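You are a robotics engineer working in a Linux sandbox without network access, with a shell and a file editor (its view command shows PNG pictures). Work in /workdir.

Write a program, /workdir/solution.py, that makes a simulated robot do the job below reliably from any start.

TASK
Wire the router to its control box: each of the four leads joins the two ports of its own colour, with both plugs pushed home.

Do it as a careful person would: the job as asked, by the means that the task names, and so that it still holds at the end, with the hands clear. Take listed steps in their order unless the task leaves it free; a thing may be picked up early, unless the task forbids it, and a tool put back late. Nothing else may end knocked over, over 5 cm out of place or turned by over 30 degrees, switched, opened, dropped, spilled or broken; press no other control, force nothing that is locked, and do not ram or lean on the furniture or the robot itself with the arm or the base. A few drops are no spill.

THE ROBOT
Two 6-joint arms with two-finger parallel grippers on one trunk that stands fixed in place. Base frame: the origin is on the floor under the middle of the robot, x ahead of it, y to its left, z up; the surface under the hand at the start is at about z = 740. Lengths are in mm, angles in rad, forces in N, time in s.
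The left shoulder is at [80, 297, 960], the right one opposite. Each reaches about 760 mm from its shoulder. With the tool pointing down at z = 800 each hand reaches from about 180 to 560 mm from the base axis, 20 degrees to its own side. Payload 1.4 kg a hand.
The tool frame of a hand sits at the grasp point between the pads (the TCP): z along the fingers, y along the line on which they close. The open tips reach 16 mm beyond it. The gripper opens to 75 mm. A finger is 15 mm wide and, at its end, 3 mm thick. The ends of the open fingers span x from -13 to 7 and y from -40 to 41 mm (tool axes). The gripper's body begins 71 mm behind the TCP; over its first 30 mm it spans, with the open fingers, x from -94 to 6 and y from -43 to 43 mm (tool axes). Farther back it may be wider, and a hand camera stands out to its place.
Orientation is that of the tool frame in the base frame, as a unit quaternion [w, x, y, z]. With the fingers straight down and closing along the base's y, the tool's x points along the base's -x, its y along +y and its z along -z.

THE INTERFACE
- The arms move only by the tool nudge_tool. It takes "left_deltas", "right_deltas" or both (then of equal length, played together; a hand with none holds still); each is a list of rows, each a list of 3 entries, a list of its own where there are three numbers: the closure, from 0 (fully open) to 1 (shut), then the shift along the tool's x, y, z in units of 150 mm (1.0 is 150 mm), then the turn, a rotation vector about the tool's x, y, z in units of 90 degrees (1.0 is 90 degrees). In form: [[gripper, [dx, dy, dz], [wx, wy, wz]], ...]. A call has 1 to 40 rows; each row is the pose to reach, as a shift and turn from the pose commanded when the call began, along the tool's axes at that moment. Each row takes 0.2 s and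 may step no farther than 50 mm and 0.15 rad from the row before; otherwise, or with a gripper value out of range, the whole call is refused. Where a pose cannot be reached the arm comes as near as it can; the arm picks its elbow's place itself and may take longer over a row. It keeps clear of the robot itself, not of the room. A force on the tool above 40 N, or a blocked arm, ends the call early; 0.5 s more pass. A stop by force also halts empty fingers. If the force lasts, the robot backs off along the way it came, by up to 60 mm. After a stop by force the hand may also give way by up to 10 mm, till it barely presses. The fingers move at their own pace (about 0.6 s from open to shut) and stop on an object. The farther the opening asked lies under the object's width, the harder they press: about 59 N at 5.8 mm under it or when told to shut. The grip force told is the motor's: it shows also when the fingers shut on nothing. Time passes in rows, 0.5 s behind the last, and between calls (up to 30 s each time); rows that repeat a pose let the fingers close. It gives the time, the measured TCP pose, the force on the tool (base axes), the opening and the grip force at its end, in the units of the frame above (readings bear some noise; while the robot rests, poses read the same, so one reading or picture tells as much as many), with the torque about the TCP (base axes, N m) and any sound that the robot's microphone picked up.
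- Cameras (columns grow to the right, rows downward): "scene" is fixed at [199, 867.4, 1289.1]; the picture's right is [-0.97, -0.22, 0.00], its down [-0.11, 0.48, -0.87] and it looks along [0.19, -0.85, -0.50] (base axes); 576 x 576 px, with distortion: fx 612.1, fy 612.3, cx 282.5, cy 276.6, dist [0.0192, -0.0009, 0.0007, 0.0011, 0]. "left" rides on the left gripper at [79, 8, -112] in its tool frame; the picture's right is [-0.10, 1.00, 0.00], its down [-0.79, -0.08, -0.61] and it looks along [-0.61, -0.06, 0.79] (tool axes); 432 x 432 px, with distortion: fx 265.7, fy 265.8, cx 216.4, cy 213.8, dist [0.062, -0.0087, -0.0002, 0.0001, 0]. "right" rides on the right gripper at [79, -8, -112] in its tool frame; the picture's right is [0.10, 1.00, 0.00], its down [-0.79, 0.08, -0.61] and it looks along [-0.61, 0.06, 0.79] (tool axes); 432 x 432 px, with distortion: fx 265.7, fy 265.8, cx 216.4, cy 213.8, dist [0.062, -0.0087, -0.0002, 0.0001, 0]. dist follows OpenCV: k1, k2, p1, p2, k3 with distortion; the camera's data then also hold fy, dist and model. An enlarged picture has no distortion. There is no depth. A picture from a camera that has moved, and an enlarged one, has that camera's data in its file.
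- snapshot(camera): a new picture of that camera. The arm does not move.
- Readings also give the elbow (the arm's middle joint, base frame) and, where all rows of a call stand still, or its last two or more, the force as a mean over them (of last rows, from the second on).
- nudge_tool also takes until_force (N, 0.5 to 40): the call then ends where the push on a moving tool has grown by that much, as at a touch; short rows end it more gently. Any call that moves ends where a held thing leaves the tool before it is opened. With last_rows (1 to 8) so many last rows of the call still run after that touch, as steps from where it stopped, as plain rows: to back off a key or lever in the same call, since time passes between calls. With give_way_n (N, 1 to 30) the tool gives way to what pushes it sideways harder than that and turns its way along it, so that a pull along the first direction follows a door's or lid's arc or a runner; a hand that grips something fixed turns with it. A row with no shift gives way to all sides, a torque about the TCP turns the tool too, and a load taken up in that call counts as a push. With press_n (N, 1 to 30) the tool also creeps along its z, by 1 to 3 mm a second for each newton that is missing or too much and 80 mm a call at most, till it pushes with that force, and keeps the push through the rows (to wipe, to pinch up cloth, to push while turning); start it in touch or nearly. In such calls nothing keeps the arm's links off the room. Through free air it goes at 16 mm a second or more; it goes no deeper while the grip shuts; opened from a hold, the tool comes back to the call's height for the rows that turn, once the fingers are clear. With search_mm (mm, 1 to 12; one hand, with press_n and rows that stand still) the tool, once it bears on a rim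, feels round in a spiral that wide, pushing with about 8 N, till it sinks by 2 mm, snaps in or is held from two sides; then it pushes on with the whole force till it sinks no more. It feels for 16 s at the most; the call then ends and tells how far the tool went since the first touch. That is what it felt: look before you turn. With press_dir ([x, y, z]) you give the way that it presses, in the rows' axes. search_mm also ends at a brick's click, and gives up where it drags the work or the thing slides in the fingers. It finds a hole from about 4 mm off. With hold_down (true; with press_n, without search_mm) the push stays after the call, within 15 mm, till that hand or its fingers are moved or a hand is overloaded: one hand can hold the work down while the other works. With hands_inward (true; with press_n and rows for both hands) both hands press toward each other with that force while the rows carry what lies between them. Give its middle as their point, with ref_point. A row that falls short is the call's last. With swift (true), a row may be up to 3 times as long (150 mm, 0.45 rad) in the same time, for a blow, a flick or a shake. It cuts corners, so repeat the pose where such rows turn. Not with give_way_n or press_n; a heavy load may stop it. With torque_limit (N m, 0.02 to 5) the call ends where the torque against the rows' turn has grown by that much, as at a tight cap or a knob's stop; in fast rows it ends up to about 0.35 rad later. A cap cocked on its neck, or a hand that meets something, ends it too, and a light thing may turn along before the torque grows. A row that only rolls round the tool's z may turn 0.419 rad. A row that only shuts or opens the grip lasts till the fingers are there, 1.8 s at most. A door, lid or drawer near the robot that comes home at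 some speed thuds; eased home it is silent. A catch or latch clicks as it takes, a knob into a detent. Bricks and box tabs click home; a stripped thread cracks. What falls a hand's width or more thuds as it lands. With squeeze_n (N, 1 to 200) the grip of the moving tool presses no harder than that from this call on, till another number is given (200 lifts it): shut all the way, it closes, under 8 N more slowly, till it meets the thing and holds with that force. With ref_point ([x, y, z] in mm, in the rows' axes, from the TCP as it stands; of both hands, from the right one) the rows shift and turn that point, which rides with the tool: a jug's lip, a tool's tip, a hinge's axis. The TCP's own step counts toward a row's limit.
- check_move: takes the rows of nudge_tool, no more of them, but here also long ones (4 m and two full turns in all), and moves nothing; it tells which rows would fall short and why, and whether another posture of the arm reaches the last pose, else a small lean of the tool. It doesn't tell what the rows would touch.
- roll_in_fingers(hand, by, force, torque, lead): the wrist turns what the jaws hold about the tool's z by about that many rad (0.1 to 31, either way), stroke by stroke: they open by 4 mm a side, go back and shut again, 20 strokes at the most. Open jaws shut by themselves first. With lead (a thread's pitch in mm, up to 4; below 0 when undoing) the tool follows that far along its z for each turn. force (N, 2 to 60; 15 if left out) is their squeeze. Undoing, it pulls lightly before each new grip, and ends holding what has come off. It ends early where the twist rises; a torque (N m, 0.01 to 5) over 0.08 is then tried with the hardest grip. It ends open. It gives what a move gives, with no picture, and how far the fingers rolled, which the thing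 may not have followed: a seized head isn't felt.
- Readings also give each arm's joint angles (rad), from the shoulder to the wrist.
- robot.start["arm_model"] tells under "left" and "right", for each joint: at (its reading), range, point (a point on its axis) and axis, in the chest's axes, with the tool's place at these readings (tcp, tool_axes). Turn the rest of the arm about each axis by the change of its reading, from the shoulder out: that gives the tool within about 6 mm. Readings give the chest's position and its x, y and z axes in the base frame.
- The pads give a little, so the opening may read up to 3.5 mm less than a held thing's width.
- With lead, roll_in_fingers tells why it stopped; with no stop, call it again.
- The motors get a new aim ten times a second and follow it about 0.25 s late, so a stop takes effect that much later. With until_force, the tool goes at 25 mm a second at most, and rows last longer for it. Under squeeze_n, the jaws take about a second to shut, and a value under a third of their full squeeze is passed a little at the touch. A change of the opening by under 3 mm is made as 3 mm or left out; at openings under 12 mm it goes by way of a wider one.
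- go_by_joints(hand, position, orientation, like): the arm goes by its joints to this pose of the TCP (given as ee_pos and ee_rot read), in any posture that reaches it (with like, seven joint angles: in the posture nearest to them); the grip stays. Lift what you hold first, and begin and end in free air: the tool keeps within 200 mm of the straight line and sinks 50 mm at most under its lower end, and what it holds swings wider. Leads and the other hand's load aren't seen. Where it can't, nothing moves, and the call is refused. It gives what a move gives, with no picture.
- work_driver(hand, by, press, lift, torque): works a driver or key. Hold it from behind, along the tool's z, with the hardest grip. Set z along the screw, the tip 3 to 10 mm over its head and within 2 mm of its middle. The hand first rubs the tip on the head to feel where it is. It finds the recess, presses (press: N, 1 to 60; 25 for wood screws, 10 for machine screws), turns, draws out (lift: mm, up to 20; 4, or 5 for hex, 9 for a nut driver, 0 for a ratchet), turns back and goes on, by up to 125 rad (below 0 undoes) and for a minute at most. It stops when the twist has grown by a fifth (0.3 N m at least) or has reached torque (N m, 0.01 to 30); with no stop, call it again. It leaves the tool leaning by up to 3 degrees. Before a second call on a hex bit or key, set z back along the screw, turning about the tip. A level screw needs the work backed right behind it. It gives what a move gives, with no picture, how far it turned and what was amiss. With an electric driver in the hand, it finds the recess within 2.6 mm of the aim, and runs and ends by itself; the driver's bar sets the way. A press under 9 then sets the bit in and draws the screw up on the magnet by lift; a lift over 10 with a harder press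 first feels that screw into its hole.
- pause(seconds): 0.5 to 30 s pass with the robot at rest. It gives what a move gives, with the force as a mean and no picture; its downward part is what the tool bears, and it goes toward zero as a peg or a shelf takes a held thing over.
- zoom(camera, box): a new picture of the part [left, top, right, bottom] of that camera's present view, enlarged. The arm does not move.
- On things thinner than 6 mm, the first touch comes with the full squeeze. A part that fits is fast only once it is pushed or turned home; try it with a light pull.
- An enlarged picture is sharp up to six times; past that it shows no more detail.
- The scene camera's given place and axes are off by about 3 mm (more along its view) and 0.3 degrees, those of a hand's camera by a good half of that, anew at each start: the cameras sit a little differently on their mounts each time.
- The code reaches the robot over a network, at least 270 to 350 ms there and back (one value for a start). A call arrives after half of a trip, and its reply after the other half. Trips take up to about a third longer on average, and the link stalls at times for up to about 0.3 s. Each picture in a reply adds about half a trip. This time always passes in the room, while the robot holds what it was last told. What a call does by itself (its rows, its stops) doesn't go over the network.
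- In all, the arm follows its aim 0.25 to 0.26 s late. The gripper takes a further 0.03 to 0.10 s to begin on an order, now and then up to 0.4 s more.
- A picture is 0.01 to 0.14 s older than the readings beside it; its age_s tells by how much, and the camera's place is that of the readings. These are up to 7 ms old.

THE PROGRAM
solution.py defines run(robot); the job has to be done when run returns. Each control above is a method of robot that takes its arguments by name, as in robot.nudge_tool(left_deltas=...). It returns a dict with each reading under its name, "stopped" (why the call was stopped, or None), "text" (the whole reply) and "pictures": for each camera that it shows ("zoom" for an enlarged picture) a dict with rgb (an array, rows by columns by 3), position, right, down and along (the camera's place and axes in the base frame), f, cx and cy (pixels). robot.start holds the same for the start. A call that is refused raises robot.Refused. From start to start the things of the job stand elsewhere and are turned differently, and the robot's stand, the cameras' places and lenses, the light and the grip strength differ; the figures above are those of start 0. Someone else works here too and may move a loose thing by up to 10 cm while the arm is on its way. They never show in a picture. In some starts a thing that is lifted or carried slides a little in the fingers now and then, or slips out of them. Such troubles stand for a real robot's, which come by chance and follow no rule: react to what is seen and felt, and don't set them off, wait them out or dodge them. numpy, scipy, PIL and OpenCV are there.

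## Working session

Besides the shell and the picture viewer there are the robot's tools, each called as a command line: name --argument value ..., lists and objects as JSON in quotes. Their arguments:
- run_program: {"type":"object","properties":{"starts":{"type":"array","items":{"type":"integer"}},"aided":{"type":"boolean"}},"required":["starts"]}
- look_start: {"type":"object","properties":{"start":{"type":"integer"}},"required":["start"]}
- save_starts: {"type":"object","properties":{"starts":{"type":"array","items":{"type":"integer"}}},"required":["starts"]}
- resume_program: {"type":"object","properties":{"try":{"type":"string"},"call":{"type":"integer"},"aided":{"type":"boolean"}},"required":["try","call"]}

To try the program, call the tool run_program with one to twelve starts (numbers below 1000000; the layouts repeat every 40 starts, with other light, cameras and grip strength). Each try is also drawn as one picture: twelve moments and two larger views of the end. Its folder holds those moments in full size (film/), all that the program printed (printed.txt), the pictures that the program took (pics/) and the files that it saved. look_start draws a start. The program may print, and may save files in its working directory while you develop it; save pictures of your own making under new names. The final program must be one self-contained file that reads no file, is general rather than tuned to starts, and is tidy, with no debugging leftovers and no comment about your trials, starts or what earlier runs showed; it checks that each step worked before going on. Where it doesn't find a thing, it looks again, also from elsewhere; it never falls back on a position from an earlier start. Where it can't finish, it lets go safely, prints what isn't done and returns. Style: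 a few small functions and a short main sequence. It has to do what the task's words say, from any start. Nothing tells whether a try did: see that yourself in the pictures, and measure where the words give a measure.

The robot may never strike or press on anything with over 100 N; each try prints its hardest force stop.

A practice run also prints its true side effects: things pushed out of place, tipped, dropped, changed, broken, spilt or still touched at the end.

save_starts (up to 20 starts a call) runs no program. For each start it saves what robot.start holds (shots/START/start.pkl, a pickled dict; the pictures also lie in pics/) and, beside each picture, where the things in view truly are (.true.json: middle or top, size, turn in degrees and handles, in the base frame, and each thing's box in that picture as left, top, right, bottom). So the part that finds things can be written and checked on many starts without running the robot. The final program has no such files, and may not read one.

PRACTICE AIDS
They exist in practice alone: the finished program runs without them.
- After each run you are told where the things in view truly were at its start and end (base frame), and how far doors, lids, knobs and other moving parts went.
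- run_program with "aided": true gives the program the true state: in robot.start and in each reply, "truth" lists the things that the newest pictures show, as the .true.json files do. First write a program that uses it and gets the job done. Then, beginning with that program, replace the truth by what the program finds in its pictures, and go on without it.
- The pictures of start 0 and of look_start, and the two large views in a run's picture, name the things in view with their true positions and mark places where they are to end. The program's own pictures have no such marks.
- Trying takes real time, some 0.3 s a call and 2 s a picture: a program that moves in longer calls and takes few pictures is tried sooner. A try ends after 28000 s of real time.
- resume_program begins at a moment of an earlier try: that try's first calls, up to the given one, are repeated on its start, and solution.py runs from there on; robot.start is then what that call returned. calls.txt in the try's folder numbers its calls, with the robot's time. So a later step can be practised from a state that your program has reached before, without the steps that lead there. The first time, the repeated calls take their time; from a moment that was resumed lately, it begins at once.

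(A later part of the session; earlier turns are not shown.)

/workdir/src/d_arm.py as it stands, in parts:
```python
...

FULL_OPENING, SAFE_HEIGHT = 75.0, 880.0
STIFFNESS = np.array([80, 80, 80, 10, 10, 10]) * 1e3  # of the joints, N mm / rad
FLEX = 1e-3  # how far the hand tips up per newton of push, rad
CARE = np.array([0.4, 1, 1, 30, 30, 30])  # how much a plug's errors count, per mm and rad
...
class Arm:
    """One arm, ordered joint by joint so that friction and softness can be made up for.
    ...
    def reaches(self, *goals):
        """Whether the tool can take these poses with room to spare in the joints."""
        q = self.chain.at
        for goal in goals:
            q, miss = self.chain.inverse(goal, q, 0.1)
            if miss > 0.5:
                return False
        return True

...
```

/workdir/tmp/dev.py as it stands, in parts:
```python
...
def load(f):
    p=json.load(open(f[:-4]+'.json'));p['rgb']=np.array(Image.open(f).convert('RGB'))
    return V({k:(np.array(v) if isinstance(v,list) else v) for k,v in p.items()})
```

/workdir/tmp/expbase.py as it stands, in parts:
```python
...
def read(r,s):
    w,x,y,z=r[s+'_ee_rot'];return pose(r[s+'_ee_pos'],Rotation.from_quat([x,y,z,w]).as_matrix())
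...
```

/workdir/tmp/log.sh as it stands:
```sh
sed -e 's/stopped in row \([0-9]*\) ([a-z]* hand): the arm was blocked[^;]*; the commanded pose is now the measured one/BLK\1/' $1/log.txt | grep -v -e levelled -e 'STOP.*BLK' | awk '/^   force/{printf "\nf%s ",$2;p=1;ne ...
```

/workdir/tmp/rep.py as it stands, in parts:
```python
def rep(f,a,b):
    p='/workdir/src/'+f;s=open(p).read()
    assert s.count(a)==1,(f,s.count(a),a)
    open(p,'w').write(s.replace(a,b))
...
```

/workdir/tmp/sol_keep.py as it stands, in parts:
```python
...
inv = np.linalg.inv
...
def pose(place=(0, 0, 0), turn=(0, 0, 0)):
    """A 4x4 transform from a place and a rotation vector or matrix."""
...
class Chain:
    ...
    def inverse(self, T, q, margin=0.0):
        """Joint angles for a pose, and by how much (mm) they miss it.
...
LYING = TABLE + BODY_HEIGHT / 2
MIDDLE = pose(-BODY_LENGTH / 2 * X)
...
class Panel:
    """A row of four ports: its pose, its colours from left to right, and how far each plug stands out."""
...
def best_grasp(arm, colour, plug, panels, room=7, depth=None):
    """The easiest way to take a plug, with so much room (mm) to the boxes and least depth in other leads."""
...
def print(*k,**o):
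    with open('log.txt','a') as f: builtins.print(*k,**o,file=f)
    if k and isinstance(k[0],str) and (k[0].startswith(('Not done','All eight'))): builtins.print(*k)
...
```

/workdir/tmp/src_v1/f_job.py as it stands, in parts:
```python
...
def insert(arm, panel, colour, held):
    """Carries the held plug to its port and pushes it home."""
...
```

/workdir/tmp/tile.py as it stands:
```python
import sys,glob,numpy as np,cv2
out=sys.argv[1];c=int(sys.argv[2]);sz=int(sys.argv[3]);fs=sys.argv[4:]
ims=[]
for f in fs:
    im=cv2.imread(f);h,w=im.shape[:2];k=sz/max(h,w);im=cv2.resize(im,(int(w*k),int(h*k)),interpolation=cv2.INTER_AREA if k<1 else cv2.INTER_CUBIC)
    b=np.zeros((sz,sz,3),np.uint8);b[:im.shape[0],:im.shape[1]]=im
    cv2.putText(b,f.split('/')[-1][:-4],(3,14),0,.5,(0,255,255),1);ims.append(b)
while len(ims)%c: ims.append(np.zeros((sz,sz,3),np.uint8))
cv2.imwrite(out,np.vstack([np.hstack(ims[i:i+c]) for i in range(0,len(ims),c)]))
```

View /workdir/tmp/t.png

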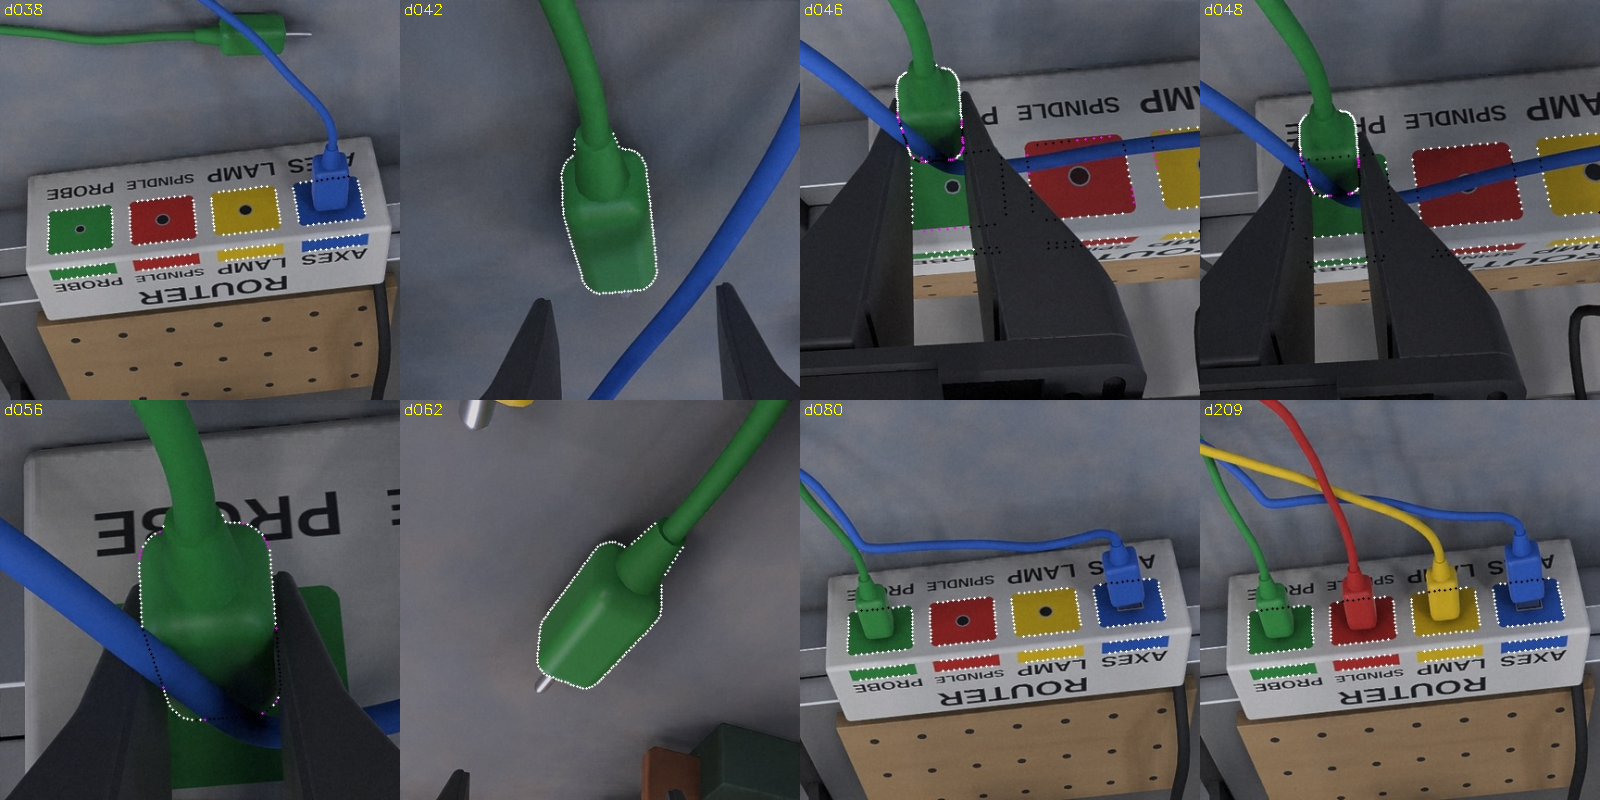

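View /workdir/runs/020_start22/film.png

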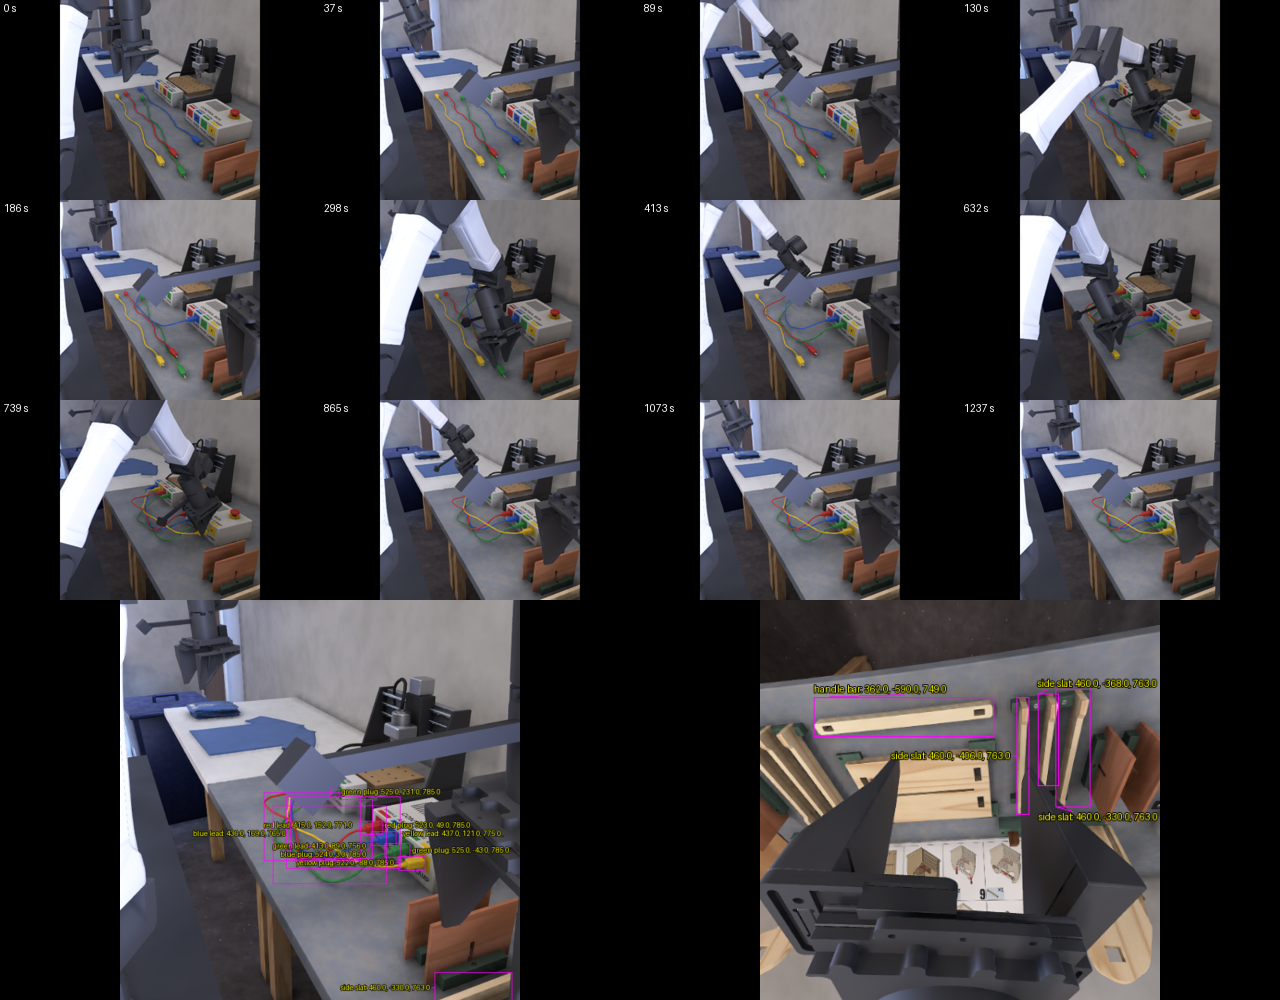

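```bash
cd /workdir && cat > tmp/r5.py <<'EOF'
import re,glob,sys,collections
res=collections.defaultdict(list)
for d in sorted(sum([glob.glob('runs/%s_*'%r) for r in sys.argv[1:]],[])):
    L=open(d+'/log.txt').read().split('\n')
    cur=None; last={}; gaps=collections.defaultdict(list); f=None
    for l in L:
        m=re.match(r'===== (\w+) (\w+)',l)
        if m: cur=m.groups(); f=None
        m=re.match(r'   force (\d+)',l)
        if m: f=int(m.group(1))
        m=re.search(r' tip \((\S+)',l)
        if m and f: last[cur]=(f,float(m.group(1)),'B' if 'blocked' in l else ' ','s' if 'snap' in l else ' ')
        m=re.search(r'panel (blue|red) ',l)
        if m:
            side='left' if m.group(1)=='blue' else 'right'
            for c,s,g in re.findall(r'(\w+) (\d\.\d\d) (\S+);',l): gaps[c,side].append(float(g))
    for k,v in last.items(): res[k].append((v,gaps[k],d[5:]))
for k in sorted(res):
    print(k)
    for v,g,d in sorted(res[k],key=lambda e:e[0][1]):
        if k[0]=='blue' or max(g+[0])>0.65: print('  ',v,g[:6],d)
    import numpy as np
    fin=[g[-1] for v,g,d in res[k] if g]; print('   final gap pct',np.percentile(fin,[0,10,50,90,100]).round(1))
EOF
python3 tmp/r5.py 017 018 020
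```

```text
('blue', 'left')
   (19, 12.6, 'B', ' ') [0.6, 0.7, 0.6, 0.7, 0.3, 0.6] 018_start21
   (25, 12.7, 'B', 's') [0.2, 0.2, 0.5, 0.4] 018_start26
   (34, 13.0, 'B', 's') [0.6, 0.4, 0.4, 0.5] 017_start3
   (30, 13.0, 'B', 's') [0.1, 0.1, 0.2, 0.4] 018_start13
   (19, 13.0, 'B', 's') [0.6, 1.3, 1.3, 1.3, 1.3, 1.3] 020_start23
   (25, 13.1, 'B', 's') [0.6, 0.8, 0.6, 0.7] 017_start10
   (25, 13.1, 'B', 's') [0.6, 0.4, 0.4, 0.4] 018_start18
   (25, 13.3, 'B', 's') [0.2, 0.1, 0.2, 0.4] 018_start37
   (19, 13.3, ' ', ' ') [0.7, 1.6, 1.3, 1.4] 018_start9
   (19, 13.3, 'B', 's') [0.4, 0.4, 0.4, 0.3] 020_start11
   (25, 13.5, 'B', 's') [12.7, 12.7, 0.5, 0.5, 0.5, 0.7] 017_start1
   (30, 13.5, 'B', 's') [0.5, 0.3, 0.5, 0.5] 018_start12
   (19, 13.5, 'B', 's') [0.3, 0.4, 0.3, 0.3] 018_start7
   (19, 13.5, ' ', 's') [-0.6, -0.6, -0.5, -0.4] 020_start17
   (19, 13.5, 'B', 's') [-0.2, -0.2, -0.3, -0.3, -0.3, -0.3] 020_start19
   (19, 13.6, 'B', 's') [-0.7, -0.7, -0.7, -0.6] 020_start20
   (19, 13.6, ' ', 's') [-0.4, -0.2, -0.3] 020_start25
   (25, 13.7, 'B', 's') [-0.0, 0.0, 0.0] 018_start33
   (19, 13.7, 'B', 's') [0.0, 0.8, 0.8, 1.0] 020_start15
   (19, 13.8, ' ', 's') [-0.8, -0.7, -0.4, -0.2] 020_start14
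   (19, 13.9, 'B', 's') [-0.7, -0.6, -0.6, -0.5] 020_start16
   (19, 13.9, ' ', 's') [-0.4, -0.1, -0.0, -0.0] 020_start6
   (25, 14.0, 'B', 's') [0.6, 0.8, 0.9, 0.8] 017_start4
   (25, 14.0, 'B', 's') [0.3, -0.1, 0.0, 0.1] 018_start8
   (19, 14.0, 'B', 's') [-0.8, -0.8, -0.5, -0.5, -0.5] 020_start27
   (25, 14.1, 'B', 's') [0.1, 0.1, 0.1, 0.2] 018_start24
   (19, 14.3, ' ', 's') [-0.5, 6.8, 7.2, 9.1, 9.1, 9.3] 020_start22
   (25, 14.4, 'B', 's') [0.2, 0.2, 0.3, 0.4, 0.2, 0.3] 018_start5
   final gap pct [-0.6 -0.4  0.4  1.3  9.4]
('blue', 'right')
   (19, 12.6, ' ', 's') [-0.3, -0.4, -0.3, 0.0] 020_start16
   (19, 12.8, ' ', 's') [0.6, 0.6, 0.6, 0.5, 0.6] 020_start11
   (19, 12.8, ' ', 's') [0.2, 0.3, 0.2, 0.3] 020_start15
   (25, 12.9, 'B', 's') [0.6, 0.8, 1.0, 0.9] 018_start7
   (25, 12.9, ' ', 's') [0.1, 0.1, 0.4, 0.3] 018_start9
   (25, 13.0, ' ', 's') [-0.2, -0.0, 0.1, -0.1, -0.1, -0.1] 017_start3
   (19, 13.0, ' ', 's') [-0.1, 0.0, 0.2, 0.1] 018_start18
   (19, 13.0, ' ', 's') [0.2, 0.3, 0.3] 020_start25
   (25, 13.1, 'B', 's') [-0.4, -0.1, -0.3, -0.3, -0.2] 018_start12
   (25, 13.1, ' ', 's') [0.1, 0.2, 0.3, 0.2, 0.1, 0.3] 018_start5
   (25, 13.1, 'B', 's') [-0.2, -0.1, -0.1, -0.0, -0.1, 0.3] 018_start8
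   (19, 13.2, ' ', 's') [-0.3, -0.4, -0.4, -0.2, -0.2, -0.2] 020_start23
   (19, 13.2, ' ', 's') [-0.4, -0.2, -0.4, -0.2] 020_start27
   (19, 13.3, ' ', 's') [-0.6, -0.6, -0.6, -0.4] 018_start13
   (25, 13.3, ' ', 's') [-0.7, -0.7, -0.7, -0.4] 018_start26
   (19, 13.3, ' ', 's') [-0.0, -0.0, 0.0, 0.1] 020_start20
   (19, 13.3, ' ', 's') [-0.4, -0.3, -0.3, -0.1, -0.1, 0.1] 020_start22
   (25, 13.4, 'B', 's') [0.1, -0.1, -0.0, -0.1, -0.0, -0.0] 018_start21
   (25, 13.4, ' ', 's') [-0.6, -0.4, -0.2, -0.0] 018_start24
   (25, 13.4, 'B', ' ') [-0.5, -0.4, -0.5] 018_start33
   (19, 13.4, ' ', 's') [-0.1, -0.2, -0.1, 0.2] 020_start17
   (19, 13.4, ' ', 's') [-0.4, -0.4, -0.4, -0.4, -0.4, -0.2] 020_start19
   (25, 13.5, ' ', 's') [-0.2, -0.1, -0.0, -0.1] 017_start10
   (19, 13.5, ' ', ' ') [0.2, 0.6, 0.3, 0.8] 017_start4
   (25, 13.5, ' ', 's') [-0.4, -0.4, -0.2, -0.2] 020_start14
   (25, 13.6, ' ', 's') [-0.4, -0.3, -0.2, -0.1] 017_start1
   (25, 13.6, 'B', 's') [-0.4, -0.3, -0.3, -0.1] 018_start37
   (19, 13.7, ' ', 's') [-0.5, -0.4, -0.2, -0.2] 020_start6
   final gap pct [-0.5 -0.3  0.   0.4  0.9]
('green', 'left')
   (25, 13.4, 'B', 's') [1.6, 1.7, 1.7, 1.5, 1.6, 1.7] 018_start21
   (25, 14.2, 'B', 's') [0.8, 0.7, 0.7] 018_start7
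   (25, 15.1, 'B', 's') [0.7, 0.3, 0.4, 0.2] 018_start33
   final gap pct [-0.5 -0.3  0.2  0.5  1.7]
('green', 'right')
   (25, 14.4, 'B', 's') [0.7, 0.7, 0.8, 0.7, 0.8] 018_start8
   (25, 14.5, ' ', 's') [-0.1, -0.7, 0.8, 0.4, -0.0, 0.6] 017_start3
   final gap pct [-0.3 -0.1  0.2  0.6  0.8]
('red', 'left')
   (25, 10.1, 'B', 's') [0.7, 0.7] 018_start18
   (25, 10.6, 'B', 's') [0.7, 0.6] 018_start8
   final gap pct [-0.6 -0.4 -0.1  0.4  0.7]
('red', 'right')
   final gap pct [-0.6 -0.4  0.   0.4  0.6]
('yellow', 'left')
   (25, 10.0, 'B', 's') [0.7] 018_start24
   final gap pct [-0.6 -0.5 -0.2  0.4  0.7]
('yellow', 'right')
   (25, 10.4, 'B', 's') [0.8] 018_start9
   (25, 10.8, 'B', 's') [0.9] 017_start4
   final gap pct [-0.6 -0.3  0.   0.3  0.9]
```

```bash
cd /workdir && cat tmp/dev.py; cat tmp/rep.py; python3 - <<'EOF'
import sys; sys.path.insert(0,'tmp')
from rep import *
rep('src/d_arm.py','''FULL_OPENING, SAFE_HEIGHT = 75.0, 880.0
''','''FULL_OPENING, SAFE_HEIGHT = 75.0, 880.0
STAND_FRONT = 192.0  # with the hand at the table, its camera has to stay ahead of the robot's stand
''')
rep('src/d_arm.py','''        """Whether the tool can take these poses with room to spare in the joints."""
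        q = self.chain.at
        for goal in goals:
            q, miss = self.chain.inverse(goal, q, 0.1)
            if miss > 0.5:
''','''        """Whether the tool can take these poses near the table, with room to spare in the joints."""
        q = self.chain.at
        for goal in goals:
            q, miss = self.chain.inverse(goal, q, 0.1)
            if miss > 0.5 or (goal @ self.camera)[0, 3] < STAND_FRONT:
''')
EOF
cat > tmp/feas2.py <<'EOF'
exec(open('tmp/dev.py').read())
import pickle
class R: pass
r=R(); r.start=pickle.load(open('shots/19/start.pkl','rb'))
arms=[Arm(r,'left'),Arm(r,'right')]
panels=[Panel(pose((490,250,785)),('blue','yellow','red','green')),Panel(pose((490,-70,785)),('red','blue','green','yellow'))]
for h in (-130,-110,-90,-70,-45,-20):
    print('heading',h)
    for x in (255,270,285,300,330):
        row=[]
        for y in range(-320,101,35):
            plug=pose((x,y,LYING),np.radians(h)*Z)@inv(MIDDLE)
            c=[best_grasp(a,'red',plug,panels).cost for a in arms]
            row.append('%3s/%-3s'%tuple('x' if k==np.inf else '%d'%k for k in c))
        print(x,' '.join(row))
EOF
python3 tmp/feas2.py
```

```text
import glob,pickle,json,sys
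from PIL import Image
for f in sorted(glob.glob('/workdir/src/[a-y]_*.py')): exec(compile(open(f).read(),f,'exec'))
np.set_printoptions(precision=2,suppress=True,linewidth=170)
DEG=np.array([1,1,1,57.296,57.296,57.296])
def V(p): return View({'pictures':{'x':p}})
def draw(view,outline,T,k=1,im=None,faint=False):
    im=cv2.resize(view.rgb.astype(np.uint8),None,fx=k,fy=k,interpolation=cv2.INTER_CUBIC) if im is None else im
    for c,p,n in outline(view,T):
        uv=view.pixels(carry(T,p));off=find_edges(view,c,uv,n,3,faint)
        for u,o in zip(uv,off): cv2.circle(im,tuple(np.round((u+.5)*k-.5).astype(int)),1,(0,0,0) if np.isnan(o) else (255,255,255) if abs(o)<.8 else (255,0,255),-1)
    return im
def tile(ims,c,name='/workdir/tmp/t.png',sz=None):
    if sz: ims=[cv2.resize(i,(sz,int(sz*i.shape[0]/i.shape[1])),interpolation=cv2.INTER_AREA) for i in ims]
    ims=list(ims)
    while len(ims)%c: ims.append(0*ims[0])
    Image.fromarray(np.vstack([np.hstack(ims[i:i+c]) for i in range(0,len(ims),c)])).save(name)

SC=[]
def load(f):
    p=json.load(open(f[:-4]+'.json'));p['rgb']=np.array(Image.open(f).convert('RGB'))
    return V({k:(np.array(v) if isinstance(v,list) else v) for k,v in p.items()})
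def rep(f,a,b):
    p='/workdir/src/'+f;s=open(p).read()
    assert s.count(a)==1,(f,s.count(a),a)
    open(p,'w').write(s.replace(a,b))
def cut(f,a,z,b):
    p='/workdir/src/'+f;s=open(p).read()
    i=s.index(a);j=s.index(z,i+1) if z else len(s)
    open(p,'w').write(s[:i]+b+s[j:])
heading -130
255  33/38   25/46   16/59    1/65    1/69    1/x     1/x     1/x     1/x     1/x     1/x     1/x     1/x  
270  46/38   25/46   16/59    1/65    1/69    1/x     1/x     1/x     1/x     1/x     1/x     1/x     1/x  
285  46/31   33/46   17/53    1/59    1/69    1/x     1/x     1/x     1/x     1/x     1/x     1/x     1/x  
300  63/31   33/38   17/53    8/59    1/69    1/x     1/x     1/x     1/x     1/x     1/x     1/x     1/x  
330  75/31   33/38   25/46   17/59    1/65    1/69    1/x     1/x     1/x     1/x     1/x     1/x     1/x  
heading -110
255  33/16   17/23    1/38    1/46    1/53    1/59    1/65    1/69    1/x     1/x     1/x     1/x     1/x  
270  33/16   17/23    1/31    1/38    1/46    1/59    1/59    1/69    1/69    1/x     1/x     1/x     1/x  
285  46/16   17/23    1/31    1/38    1/46    1/59    1/59    1/69    1/69    1/x     1/x     1/x     1/x  
300  46/16   25/23    8/31    1/38    1/46    1/46    1/59    1/65    1/69    1/69    1/x     1/x     1/x  
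330  75/16   33/23   17/31    1/31    1/38    1/46    1/59    1/59    1/65    1/69    1/x     1/x     1/x  
heading -90
255   x/1     8/8     1/16    1/23    1/31    1/38    1/38    1/46    1/46    1/59    1/59    1/59    1/x  
270   x/1    17/1     1/16    1/23    1/31    1/31    1/38    1/46    1/46    1/46    1/59    1/59    1/x  
285   x/1    17/1     1/8     1/16    1/23    1/31    1/38    1/38    1/46    1/46    1/46    1/59    1/x  
300   x/1    25/1     1/8     1/16    1/23    1/31    1/31    1/38    1/38    1/46    1/46    1/46    1/x  
330   x/1    33/1     8/8     1/16    1/23    1/23    1/31    1/31    1/38    1/38    1/46    1/46    1/x  
heading -70
255   x/1     1/1     1/1     1/1     1/8     1/16    1/23    1/23    1/31    1/31    1/31    1/38    1/38 
270   x/1     1/1     1/1     1/1     1/8     1/16    1/16    1/23    1/23    1/31    1/31    1/31    1/31 
285   x/1     x/1     1/1     1/1     1/8     1/8     1/16    1/23    1/23    1/23    1/31    1/31    1/31 
300   x/1     x/1     1/1     1/1     1/1     1/8     1/16    1/16    1/23    1/23    1/23    1/31    1/31 
330   x/1     x/1     1/1     1/1     1/1     1/8     1/8     1/16    1/16    1/23    1/23    1/23    1/31 
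heading -45
255  33/1    16/1     1/1     1/1     1/1     1/1     1/1     1/1     1/1     1/8     1/8     1/8     1/8  
270  46/1    17/1     1/1     1/1     1/1     1/1     1/1     1/1     1/1     1/1     1/8     1/8     1/8  
285  75/1    17/1     1/1     1/1     1/1     1/1     1/1     1/1     1/1     1/1     1/1     1/8     1/8  
300   x/1    25/1     1/1     1/1     1/1     1/1     1/1     1/1     1/1     1/1     1/1     1/1     1/8  
330   x/1    33/1     1/1     1/1     1/1     1/1     1/1     1/1     1/1     1/1     1/1     1/1     1/8  
heading -20
255  33/17   17/16    8/1     1/1     1/1     1/1     1/1     1/1     1/1     1/1     1/1     1/1     1/1  
270  33/16   17/8     8/1     1/1     1/1     1/1     1/1     1/1     1/1     1/1     1/1     1/1     1/1  
285  33/1    25/1     8/1     1/1     1/1     1/1     1/1     1/1     1/1     1/1     1/1     1/1     1/1  
300  46/1    25/1    16/1     1/1     1/1     1/1     1/1     1/1     1/1     1/1     1/1     1/1     1/1  
330  75/1    33/1    17/1     1/1     1/1     1/1     1/1     1/1     1/1     1/1     1/1     1/1     1/1  Traceback (most recent call last):
  File "<stdin>", line 3, in <module>
  File "/workdir/tmp/rep.py", line 2, in rep
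    p='/workdir/src/'+f;s=open(p).read()
                          ~~~~^^^
FileNotFoundError: [Errno 2] No such file or directory: '/workdir/src/src/d_arm.py'
```

```bash
cd /workdir && python3 - <<'EOF'
import sys; sys.path.insert(0,'tmp')
from rep import *
rep('d_arm.py','''FULL_OPENING, SAFE_HEIGHT = 75.0, 880.0
''','''FULL_OPENING, SAFE_HEIGHT = 75.0, 880.0
STAND_FRONT = 192.0  # with the hand at the table, its camera has to stay ahead of the robot's stand
''')
rep('d_arm.py','''        """Whether the tool can take these poses with room to spare in the joints."""
        q = self.chain.at
        for goal in goals:
            q, miss = self.chain.inverse(goal, q, 0.1)
            if miss > 0.5:
''','''        """Whether the tool can take these poses near the table, with room to spare in the joints."""
        q = self.chain.at
        for goal in goals:
            q, miss = self.chain.inverse(goal, q, 0.1)
            if miss > 0.5 or (goal @ self.camera)[0, 3] < STAND_FRONT:
''')
EOF
python3 tmp/feas2.py; python3 - <<'EOF'
import json,glob
xs=[]
for f in glob.glob('/workdir/shots/*/pics/*scene*.true.json')+glob.glob('/workdir/shots/*/*scene*.true.json'):
    pass
import os
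print(os.listdir('/workdir/shots/19'), os.listdir('/workdir/shots/19/pics'))
EOF
```

```text
heading -130
255  33/38   25/46   16/59    1/65    1/69    1/x     1/x     1/x     1/x     1/x     1/x     1/x     1/x  
270  46/38   25/46   16/59    1/65    1/69    1/x     1/x     1/x     1/x     1/x     1/x     1/x     1/x  
285  46/31   33/46   17/53    1/59    1/69    1/x     1/x     1/x     1/x     1/x     1/x     1/x     1/x  
300  63/31   33/38   17/53    8/59    1/69    1/x     1/x     1/x     1/x     1/x     1/x     1/x     1/x  
330  75/31   33/38   25/46   17/59    1/65    1/69    1/x     1/x     1/x     1/x     1/x     1/x     1/x  
heading -110
255  33/16   17/23    1/38    1/46    1/53    1/59    1/65    1/69    1/x     1/x     1/x     1/x     1/x  
270  33/16   17/23    1/31    1/38    1/46    1/59    1/59    1/69    1/69    1/x     1/x     1/x     1/x  
285  46/16   17/23    1/31    1/38    1/46    1/59    1/59    1/69    1/69    1/x     1/x     1/x     1/x  
300  46/16   25/23    8/31    1/38    1/46    1/46    1/59    1/65    1/69    1/69    1/x     1/x     1/x  
330  75/16   33/23   17/31    1/31    1/38    1/46    1/59    1/59    1/65    1/69    1/x     1/x     1/x  
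heading -90
255   x/1     8/8     1/16    1/23    1/39    1/46    1/46    1/63    1/63    1/65    1/x     1/x     1/x  
270   x/1    17/1     1/16    1/23    1/31    1/31    1/46    1/53    1/53    1/53    1/69    1/x     1/x  
285   x/1    17/1     1/8     1/16    1/23    1/31    1/38    1/38    1/53    1/53    1/53    1/59    1/x  
300   x/1    25/1     1/8     1/16    1/23    1/31    1/31    1/38    1/38    1/46    1/46    1/46    1/x  
330   x/1    33/1     8/8     1/16    1/23    1/23    1/31    1/31    1/38    1/38    1/46    1/46    1/x  
heading -70
255   x/1     1/1     1/1     1/1     1/24    1/24    1/41    1/49    1/49    1/x     1/x     1/x     1/x  
270   x/1     1/1     1/1     1/1     1/8     1/24    1/32    1/32    1/49    1/63    1/x     1/x     1/x  
285   x/1     x/1     1/1     1/1     1/8     1/8     1/16    1/32    1/32    1/39    1/39    1/x     1/x  
300   x/1     x/1     1/1     1/1     1/1     1/8     1/16    1/16    1/23    1/23    1/23    1/31    1/31 
330   x/1     x/1     1/1     1/1     1/1     1/8     1/8     1/16    1/16    1/23    1/23    1/23    1/31 
heading -45
255  46/23   16/23   16/23   16/23   16/63   16/63   16/x    16/x    16/x    16/x    16/x    16/x    16/x  
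270  46/16   25/16    8/16    8/16    8/16    8/16    8/46    8/46    8/x     8/x     8/x     8/x     8/x  
285  75/8    17/8     1/8     1/8     1/8     1/8     1/8     1/8     1/17    1/17    1/17    1/x     1/x  
300   x/1    25/1     1/1     1/1     1/1     1/1     1/1     1/1     1/1     1/1     1/1     1/1     1/x  
330   x/1    33/1     1/1     1/1     1/1     1/1     1/1     1/1     1/1     1/1     1/1     1/1     1/8  
heading -20
255  58/64   46/64   46/64   46/64   46/x    46/x    46/x    46/x    46/x    46/x    46/x    46/x    46/x  
270  58/46   50/46   38/46   38/46   38/46   38/69   38/x    38/x    38/x    38/x    38/x    38/x    38/x  
285  75/31   42/31   23/31   23/31   23/31   23/31   23/31   23/31   23/31   23/x    23/x    23/x    23/x  
300  46/23   34/23   16/23   16/23   16/23   16/23   16/23   16/23   16/23   16/23   16/23   16/23   16/23 
330  75/1    33/1    17/1     1/1     1/1     1/1     1/1     1/1     1/1     1/1     1/1     1/1     1/1  
['start.pkl', 'pics'] ['000_scene.png', '000_left.json', '000_left.png', '000_scene.json', '000_scene.true.json', '000_right.true.json', '000_right.png', '000_left.true.json', '000_right.json']
```

```bash
cd /workdir && python3 tmp/r5.py 020 | grep -e '^(' -e pct | paste - -; grep -n "snap" runs/020_start23/log.txt | head -2; grep -n -E ' (19[4-9]|20[0-3])\.' runs/020_start23/calls.txt;  grep -n "===== blue left" runs/020_start22/log.txt | head -3; grep -n -A3 "===== blue left" runs/020_start22/log.txt | head -0; sh tmp/log.sh runs/020_start22 | sed -n 250,268p
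```

```text
('blue', 'left')	   final gap pct [-0.6 -0.5 -0.2  1.3  9.4]
('blue', 'right')	   final gap pct [-0.2 -0.2  0.   0.3  0.6]
('green', 'left')	   final gap pct [-0.5 -0.4  0.1  0.3  0.4]
('green', 'right')	   final gap pct [-0.3 -0.2  0.   0.4  0.5]
('red', 'left')	   final gap pct [-0.6 -0.5 -0.2 -0.1  0. ]
('red', 'right')	   final gap pct [-0.6 -0.4 -0.1  0.2  0.3]
('yellow', 'left')	   final gap pct [-0.6 -0.6 -0.3 -0.1  0.3]
('yellow', 'right')	   final gap pct [-0.6 -0.3 -0.2  0.2  0.3]
59:199s l STOP F [ 0. -2. -1.] w 16.7 stopped in row 8 (left hand): the arm was blocked (hand on something outside); the commanded pose is now the measured one snap
60:[32] 199s l tip (13.0 0.1 -0.6 | -0.4 0.0 0.3) 0.51 F [ 0. -2. -1.] w 16.7 stopped in row 8 (left hand): the arm was blocked (hand on something outside); the commanded pose is now the measured one snap
105:105 195.3 s nudge_tool
106:106 195.7 s zoom
107:107 199.3 s nudge_tool
108:108 199.7 s zoom
109:109 201.9 s nudge_tool
110:110 203.8 s nudge_tool
4:===== blue left 7
296:===== blue left 7
300:===== blue left 7
[198] 774s r tip (-3.3 -2.1 -1.1 | 0.3 -0.0 -0.2) 0.32 F [-8. -3.  1.] w 15.0  
[199] 777s r tip (-1.6 -1.5 -1.6 | 0.2 0.0 0.0) 0.31 F [-7. -3.  2.] w 15.0  
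[200] 779s r tip (0.3 -0.6 -0.6 | 0.3 -0.1 0.2) 0.31 F [-9. -3.  0.] w 15.0  
[201] 782s r tip (1.2 -0.2 -1.8 | 0.0 0.5 0.2) 0.31 F [-8. -3.  1.] w 15.0  
[202] 784s r tip (2.7 0.8 -1.2 | -0.1 0.3 -0.2) 0.32 F [-10.  -3.   0.] w 15.0  
[203] 786s r tip (2.8 0.6 -1.2 | -0.1 0.4 -0.1) 0.32 F [-9. -4.  1.] w 15.0  
f10 [204] [205] held 0.62 (8.8 1.0 -0.6 | 0.6 -3.0 -0.1)
790s r tip (9.6 0.8 -1.3 | 0.2 -0.8 -0.8) 0.34 F [-16.  -2.  -1.] w 15.0  
f19 [206] 794s r tip (12.3 0.8 -1.5 | -0.2 -0.8 -0.4) 0.35 F [-29.  -4.  -0.] w 15.0  
f25 [207] [208] held 0.57 (8.5 1.0 -0.5 | 0.6 -2.4 -0.0)
797s r tip (15.7 0.8 -1.7 | -0.2 -0.5 -0.2) 0.33 F [-3. -0.  1.] w 15.0 BLK5 snap
811s r SYNC moved [ 3.5 -1.2  5.4 -0.4  0.3  0.6] [  7.4  12.4 -14.9  15.7  10.7  -5.1] F [-6.  2. -4.] w 27.9  
[209] yellow 0.64 -0.3; red 0.57 -0.5; green 0.45 0.3; blue 0.79 9.1; panel blue 0.9 (541.7 299.4 785.0 | -0.0 0.0 -0.1)
826s r SYNC moved [ 0.2  0.   3.3  0.1 -0.1 -0.1] [  1.4  16.1 -21.9  18.5  11.6   4.1] F [-3. -6. -4.] w 74.8  
[210] yellow 0.61 -0.1; red 0.42 -0.3; green 0.63 0.5; blue 0.58 -0.1; panel red 0.9 (540.6 -45.2 785.0 | 0.0 0.5 -3.6)
===== blue left 7
[211] yellow 0.66 -0.3; red 0.61 -0.5; green 0.44 0.3; blue 0.80 9.1; panel blue 0.9 (541.0 298.8 785.0 | -0.0 -0.1 -0.2)
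[212] [213] [214] [215] [216] held 0.56 (2.6 0.6 -1.8 | -0.3 -6.7 1.1)
blue plug, left box: the plug sits badly in the fingers
```

```bash
cd /workdir && sh tmp/log.sh runs/020_start22 | awk '/===== yellow right/{c++} c==1' | head -52; python3 tmp/tile.py tmp/t.png 4 400 runs/020_start22/d{168,169,170,172,180,203,205,208}.jpg
```

```text
===== yellow right 7
612s l SYNC moved [2.  1.8 3.4 0.1 0.6 0. ] [ -1.   13.7 -17.6  16.4  12.1  -5.6] F [-5. -4. -4.] w 27.9  
617s r SYNC moved [ 0.7  1.8  4.4  0.4 -0.2 -0.1] [  6.1  16.1 -22.1  17.5   9.6  10.9] F [-1. -6. -5.] w 74.5  
[142] red 0.42 -0.7; green 0.49 0.5; blue 0.60 -0.3; panel red 0.92 (540.7 -44.2 785.0 | -0.0 0.5 -3.4)
[143] plug yellow 1.0 (338.9 -116.9 747.8 | -0.8 -0.0 -91.4)
costs {'left': 56, 'right': 31}
[144] plug yellow 1.0 (338.3 -109.7 744.3 | -0.5 1.1 -92.0)
way 31.0 (-2.1 8.0 0.3 | 0.0 0.0 30.0) 42 True
[145] plug yellow 1.0 (340.9 -108.7 744.7 | -0.5 0.6 -92.2)
[146] plug yellow 0.98 (339.9 -107.0 744.7 | -1.2 0.4 -92.2)
635s r down 17 [-0.2 -0.6 -1.1 -0.4 -0.  -0.1] F [-3. -5.  2.] w 41.5  
636s r down 9 [-0.4  1.7  0.3 -0.   0.5 -0.1] F [-2. -5.  2.] w 41.5  
638s r down 0 [ 0.1  0.5  1.2 -0.1  0.6 -0.1] F [-4. -4.  3.] w 41.5  
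640s r shut F [-1. -2.  2.] w 15.0  
[147] held 0.49 (7.6 0.9 -0.2 | 0.7 -2.2 -0.1)
[148] [149] held 0.46 (9.0 0.9 -0.7 | 0.8 -2.9 -0.5)
[150] 655s r tip (-26.4 6.2 -7.0 | -1.4 0.8 -5.3) 0.22 F [-2.  0.  2.] w 15.0  
[151] [152] held 0.57 (10.0 0.9 -1.0 | 0.9 -3.4 -0.8)
657s r tip (-8.2 -3.0 1.4 | 0.7 -0.9 3.7) 0.29 F [-6. -2.  2.] w 15.0  
[153] [154] held 0.58 (9.8 0.9 -1.0 | 0.9 -3.2 -0.7)
660s r tip (-5.1 -2.1 -1.3 | 0.6 -0.1 1.7) 0.28 F [-7. -5.  0.] w 15.0  
[155] [156] held 0.51 (9.7 0.9 -0.9 | 1.0 -3.0 -0.6)
664s r tip (-4.0 -1.3 -0.5 | 0.4 0.0 0.7) 0.30 F [-8. -4.  2.] w 15.0  
[157] [158] held 0.53 (9.5 0.9 -0.9 | 0.8 -2.9 -0.5)
667s r tip (-2.3 -0.0 -0.3 | -0.2 0.1 -0.0) 0.30 F [-8. -6.  2.] w 15.0  
[159] 670s r tip (-0.6 1.2 -1.3 | -0.6 -0.3 -0.1) 0.30 F [-5. -4.  1.] w 15.0  
[160] 672s r tip (-0.8 1.4 -1.1 | -0.7 -0.3 -0.4) 0.29 F [-7. -4.  1.] w 15.0  
[161] [162] held 0.53 (9.3 1.0 -0.8 | 0.7 -2.9 -0.4)
675s r tip (0.5 -0.2 -0.7 | -1.2 -0.5 -0.3) 0.32 F [-8. -4.  2.] w 15.0  
[163] [164] held 0.51 (9.2 1.0 -0.9 | 0.8 -2.5 -0.3)
678s r tip (1.6 -1.3 -0.1 | -1.4 -0.4 -0.6) 0.32 F [-7. -4.  1.] w 15.0  
[165] [166] held 0.53 (8.7 1.0 -0.7 | 0.7 -2.2 -0.2)
682s r tip (2.0 -0.5 1.0 | -1.4 -0.3 -0.6) 0.32 F [-6. -4.  2.] w 15.0  
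f8 [167] [168] held 0.55 (9.1 1.0 -0.6 | 0.7 -3.2 -0.3)
687s r tip (7.6 0.8 3.4 | -1.4 -2.5 -1.5) 0.38 F [-16.  -6.   0.] w 15.0  
f12 [169] 690s r tip (7.4 0.9 3.3 | -0.4 -1.2 -0.8) 0.37 F [-21.  -3.   1.] w 15.0  
[170] 698s r tip (-15.6 1.4 -0.1 | 0.8 -0.5 0.5) 0.28 F [-8. -3.  1.] w 15.0  
[171] [172] held 0.58 (9.2 1.0 -0.8 | 0.4 -2.9 -0.2)
701s r tip (-10.3 2.1 -1.0 | 0.4 -0.1 0.2) 0.28 F [-8. -3.  1.] w 15.0  
[173] 704s r tip (-4.5 -2.9 -0.7 | 0.2 -0.1 -0.3) 0.31 F [-8. -3.  1.] w 15.0  
[174] [175] held 0.54 (8.4 1.0 -0.5 | 0.7 -2.3 -0.0)
706s r tip (-2.7 -0.6 -0.5 | 0.5 0.6 0.6) 0.30 F [-7. -3.  2.] w 15.0  
[176] 710s r tip (-1.8 -0.0 0.2 | 0.6 0.5 0.7) 0.31 F [-8. -4.  2.] w 15.0  
[177] 712s r tip (1.1 0.8 -0.4 | 0.6 0.6 0.2) 0.31 F [-8. -3.  1.] w 15.0  
[178] 714s r tip (1.2 0.4 -0.3 | 0.6 0.7 0.3) 0.32 F [-8. -2.  0.] w 15.0  
f8 [179] 717s r tip (6.8 -1.1 3.3 | 0.8 -0.0 -0.3) 0.35 F [-17.  -3.   2.] w 15.0  
f12 [180] 720s r tip (6.7 -1.1 3.3 | 0.7 0.1 -0.3) 0.36 F [-22.  -5.   2.] w 15.0  
[181] 728s r tip (-15.1 7.3 -0.5 | -0.5 -0.3 -4.2) 0.20 F [-8. -2.  0.] w 15.0  
[182] [183] held 0.56 (8.5 1.0 -0.6 | 0.7 -2.2 0.0)
731s r tip (-12.1 -5.6 -1.3 | 0.4 0.7 3.4) 0.30 F [-8. -3.  1.] w 15.0  
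[184] 734s r tip (-2.7 -1.8 3.5 | 0.7 -0.7 1.0) 0.30 F [-7. -5.  2.] w 15.0  
[185] 736s r tip (-3.1 1.5 2.7 | 0.3 0.1 -0.3) 0.32 F [-6. -4.  2.] w 15.0  
```

View /workdir/tmp/t.png

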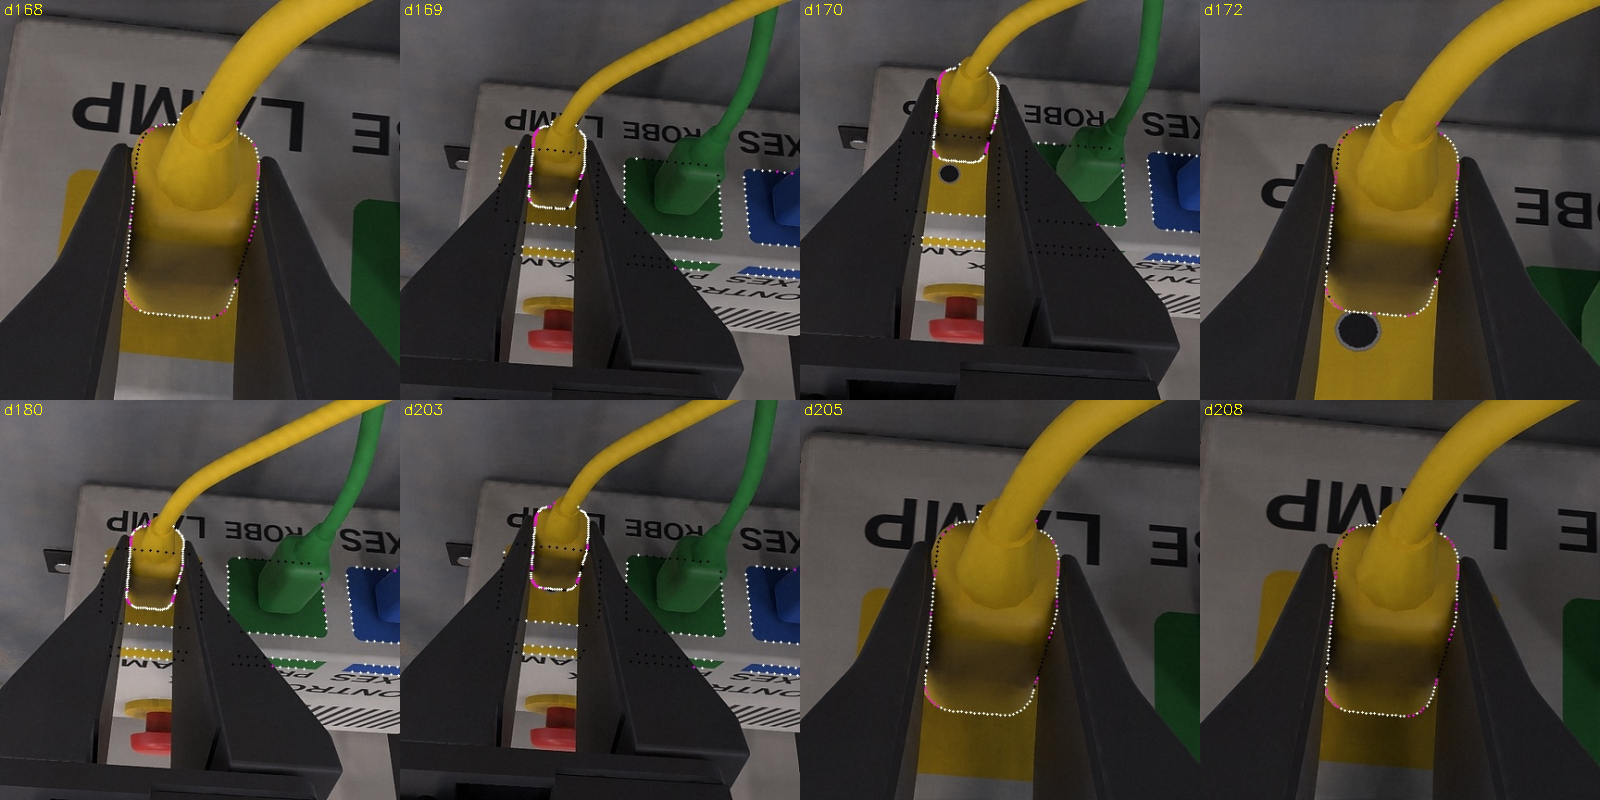

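```bash
cd /workdir && cat > tmp/r6.py <<'EOF'
import re,glob,sys,collections
import numpy as np
LEN={'yellow':10,'red':10,'green':14,'blue':13}
rows=[]
for d in sorted(sum([glob.glob('runs/%s_*'%r) for r in sys.argv[1:]],[])):
    L=open(d+'/log.txt').read().split('\n')
    cur=None; f=None; e=None
    for l in L+['===== a b']:
        m=re.match(r'===== (\w+) (\w+)',l)
        if m:
            if e and 'tip' in e: rows.append(e)
            e=dict(d=d[5:],c=m.group(1),s=m.group(2),n=0,held=[]); f=None
        if not e: continue
        m=re.match(r'   force (\d+)',l)
        if m: f=int(m.group(1))
        m=re.search(r'\[(\d+)\] held (\S+) \((\S+) (\S+) (\S+) \| (\S+) (\S+)',l)
        if m: e['held'].append(tuple(map(float,m.groups())))
        m=re.search(r' tip \((\S+) (\S+) (\S+)',l)
        if m:
            e['n']+=1
            if f: e['tip']=float(m.group(1))-LEN[e['c']]; e['yz']=m.groups()[1:]; e['f']=f
for c in LEN:
    r=[e for e in rows if e['c']==c]
    print(c,len(r),'tip',np.percentile([e['tip'] for e in r],[0,5,50,95,100]).round(1),'share',np.percentile([e['held'][-1][1] for e in r],[0,5,50,95]).round(2),'looks',np.percentile([e['n'] for e in r],[50,90,100]))
for e in rows:
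    if not -0.6<e['tip']<1.8 or e['n']>17: print(e['d'],e['c'],e['s'],'%.1f'%e['tip'],e['yz'],e['f'],e['n'],e['held'][0],e['held'][-1])
EOF
python3 tmp/r6.py 017 018 020; cat tmp/f1.py | head -40
```

```text
yellow 55 tip [-0.3 -0.1  0.6  1.3  5.7] share [0.55 0.6  0.7  0.77] looks [10.  12.6 45. ]
red 56 tip [-0.6 -0.   0.6  1.2  1.3] share [0.52 0.62 0.71 0.77] looks [10. 13. 14.]
green 56 tip [-0.6 -0.2  0.6  1.2  4.6] share [0.46 0.51 0.65 0.73] looks [10. 13. 14.]
blue 57 tip [-0.4 -0.2  0.4  1.   1.4] share [0.53 0.57 0.68 0.74] looks [10.  13.4 35. ]
017_start3 yellow left 3.7 ('-0.2', '-1.0') 19 9 (153.0, 0.62, 3.3, -0.3, 3.7, 0.7, -7.6) (155.0, 0.68, 5.1, -0.4, 3.1, 0.5, -8.9)
018_start12 blue left 0.5 ('0.2', '-0.0') 30 35 (9.0, 0.75, -0.3, 1.9, -0.0, -0.7, -0.0) (41.0, 0.7, -1.8, 2.0, -2.0, -0.4, 7.9)
018_start8 yellow left 0.8 ('-0.0', '-0.1') 25 18 (131.0, 0.78, -2.5, -0.6, 0.8, 0.2, 1.6) (167.0, 0.68, -3.2, -0.5, 0.9, 0.9, 2.2)
018_start9 green right 4.6 ('0.8', '-0.4') 19 8 (65.0, 0.58, 8.1, 0.8, -0.9, -0.8, -1.8) (76.0, 0.51, 8.5, 0.9, -1.0, 0.1, -1.8)
020_start22 yellow right 5.7 ('0.8', '-1.7') 25 45 (147.0, 0.49, 7.6, 0.9, -0.2, 0.7, -2.2) (208.0, 0.57, 8.5, 1.0, -0.5, 0.6, -2.4)
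exec(open('/workdir/tmp/dev.py').read())
import re,functools
def th(f): return cv2.resize(cv2.imread(f),(24,24),interpolation=cv2.INTER_AREA).astype(float)
@functools.lru_cache(None)
def thumbs(run):
    fs=sorted(glob.glob(f'/workdir/runs/{run}/pics/*.png'));return fs,np.array([th(f) for f in fs])
def raw(run,n):
    fs,t=thumbs(run);return fs[int(abs(t-th(f'/workdir/runs/{run}/d{n:03d}.jpg')).mean((1,2,3)).argmin())]
```

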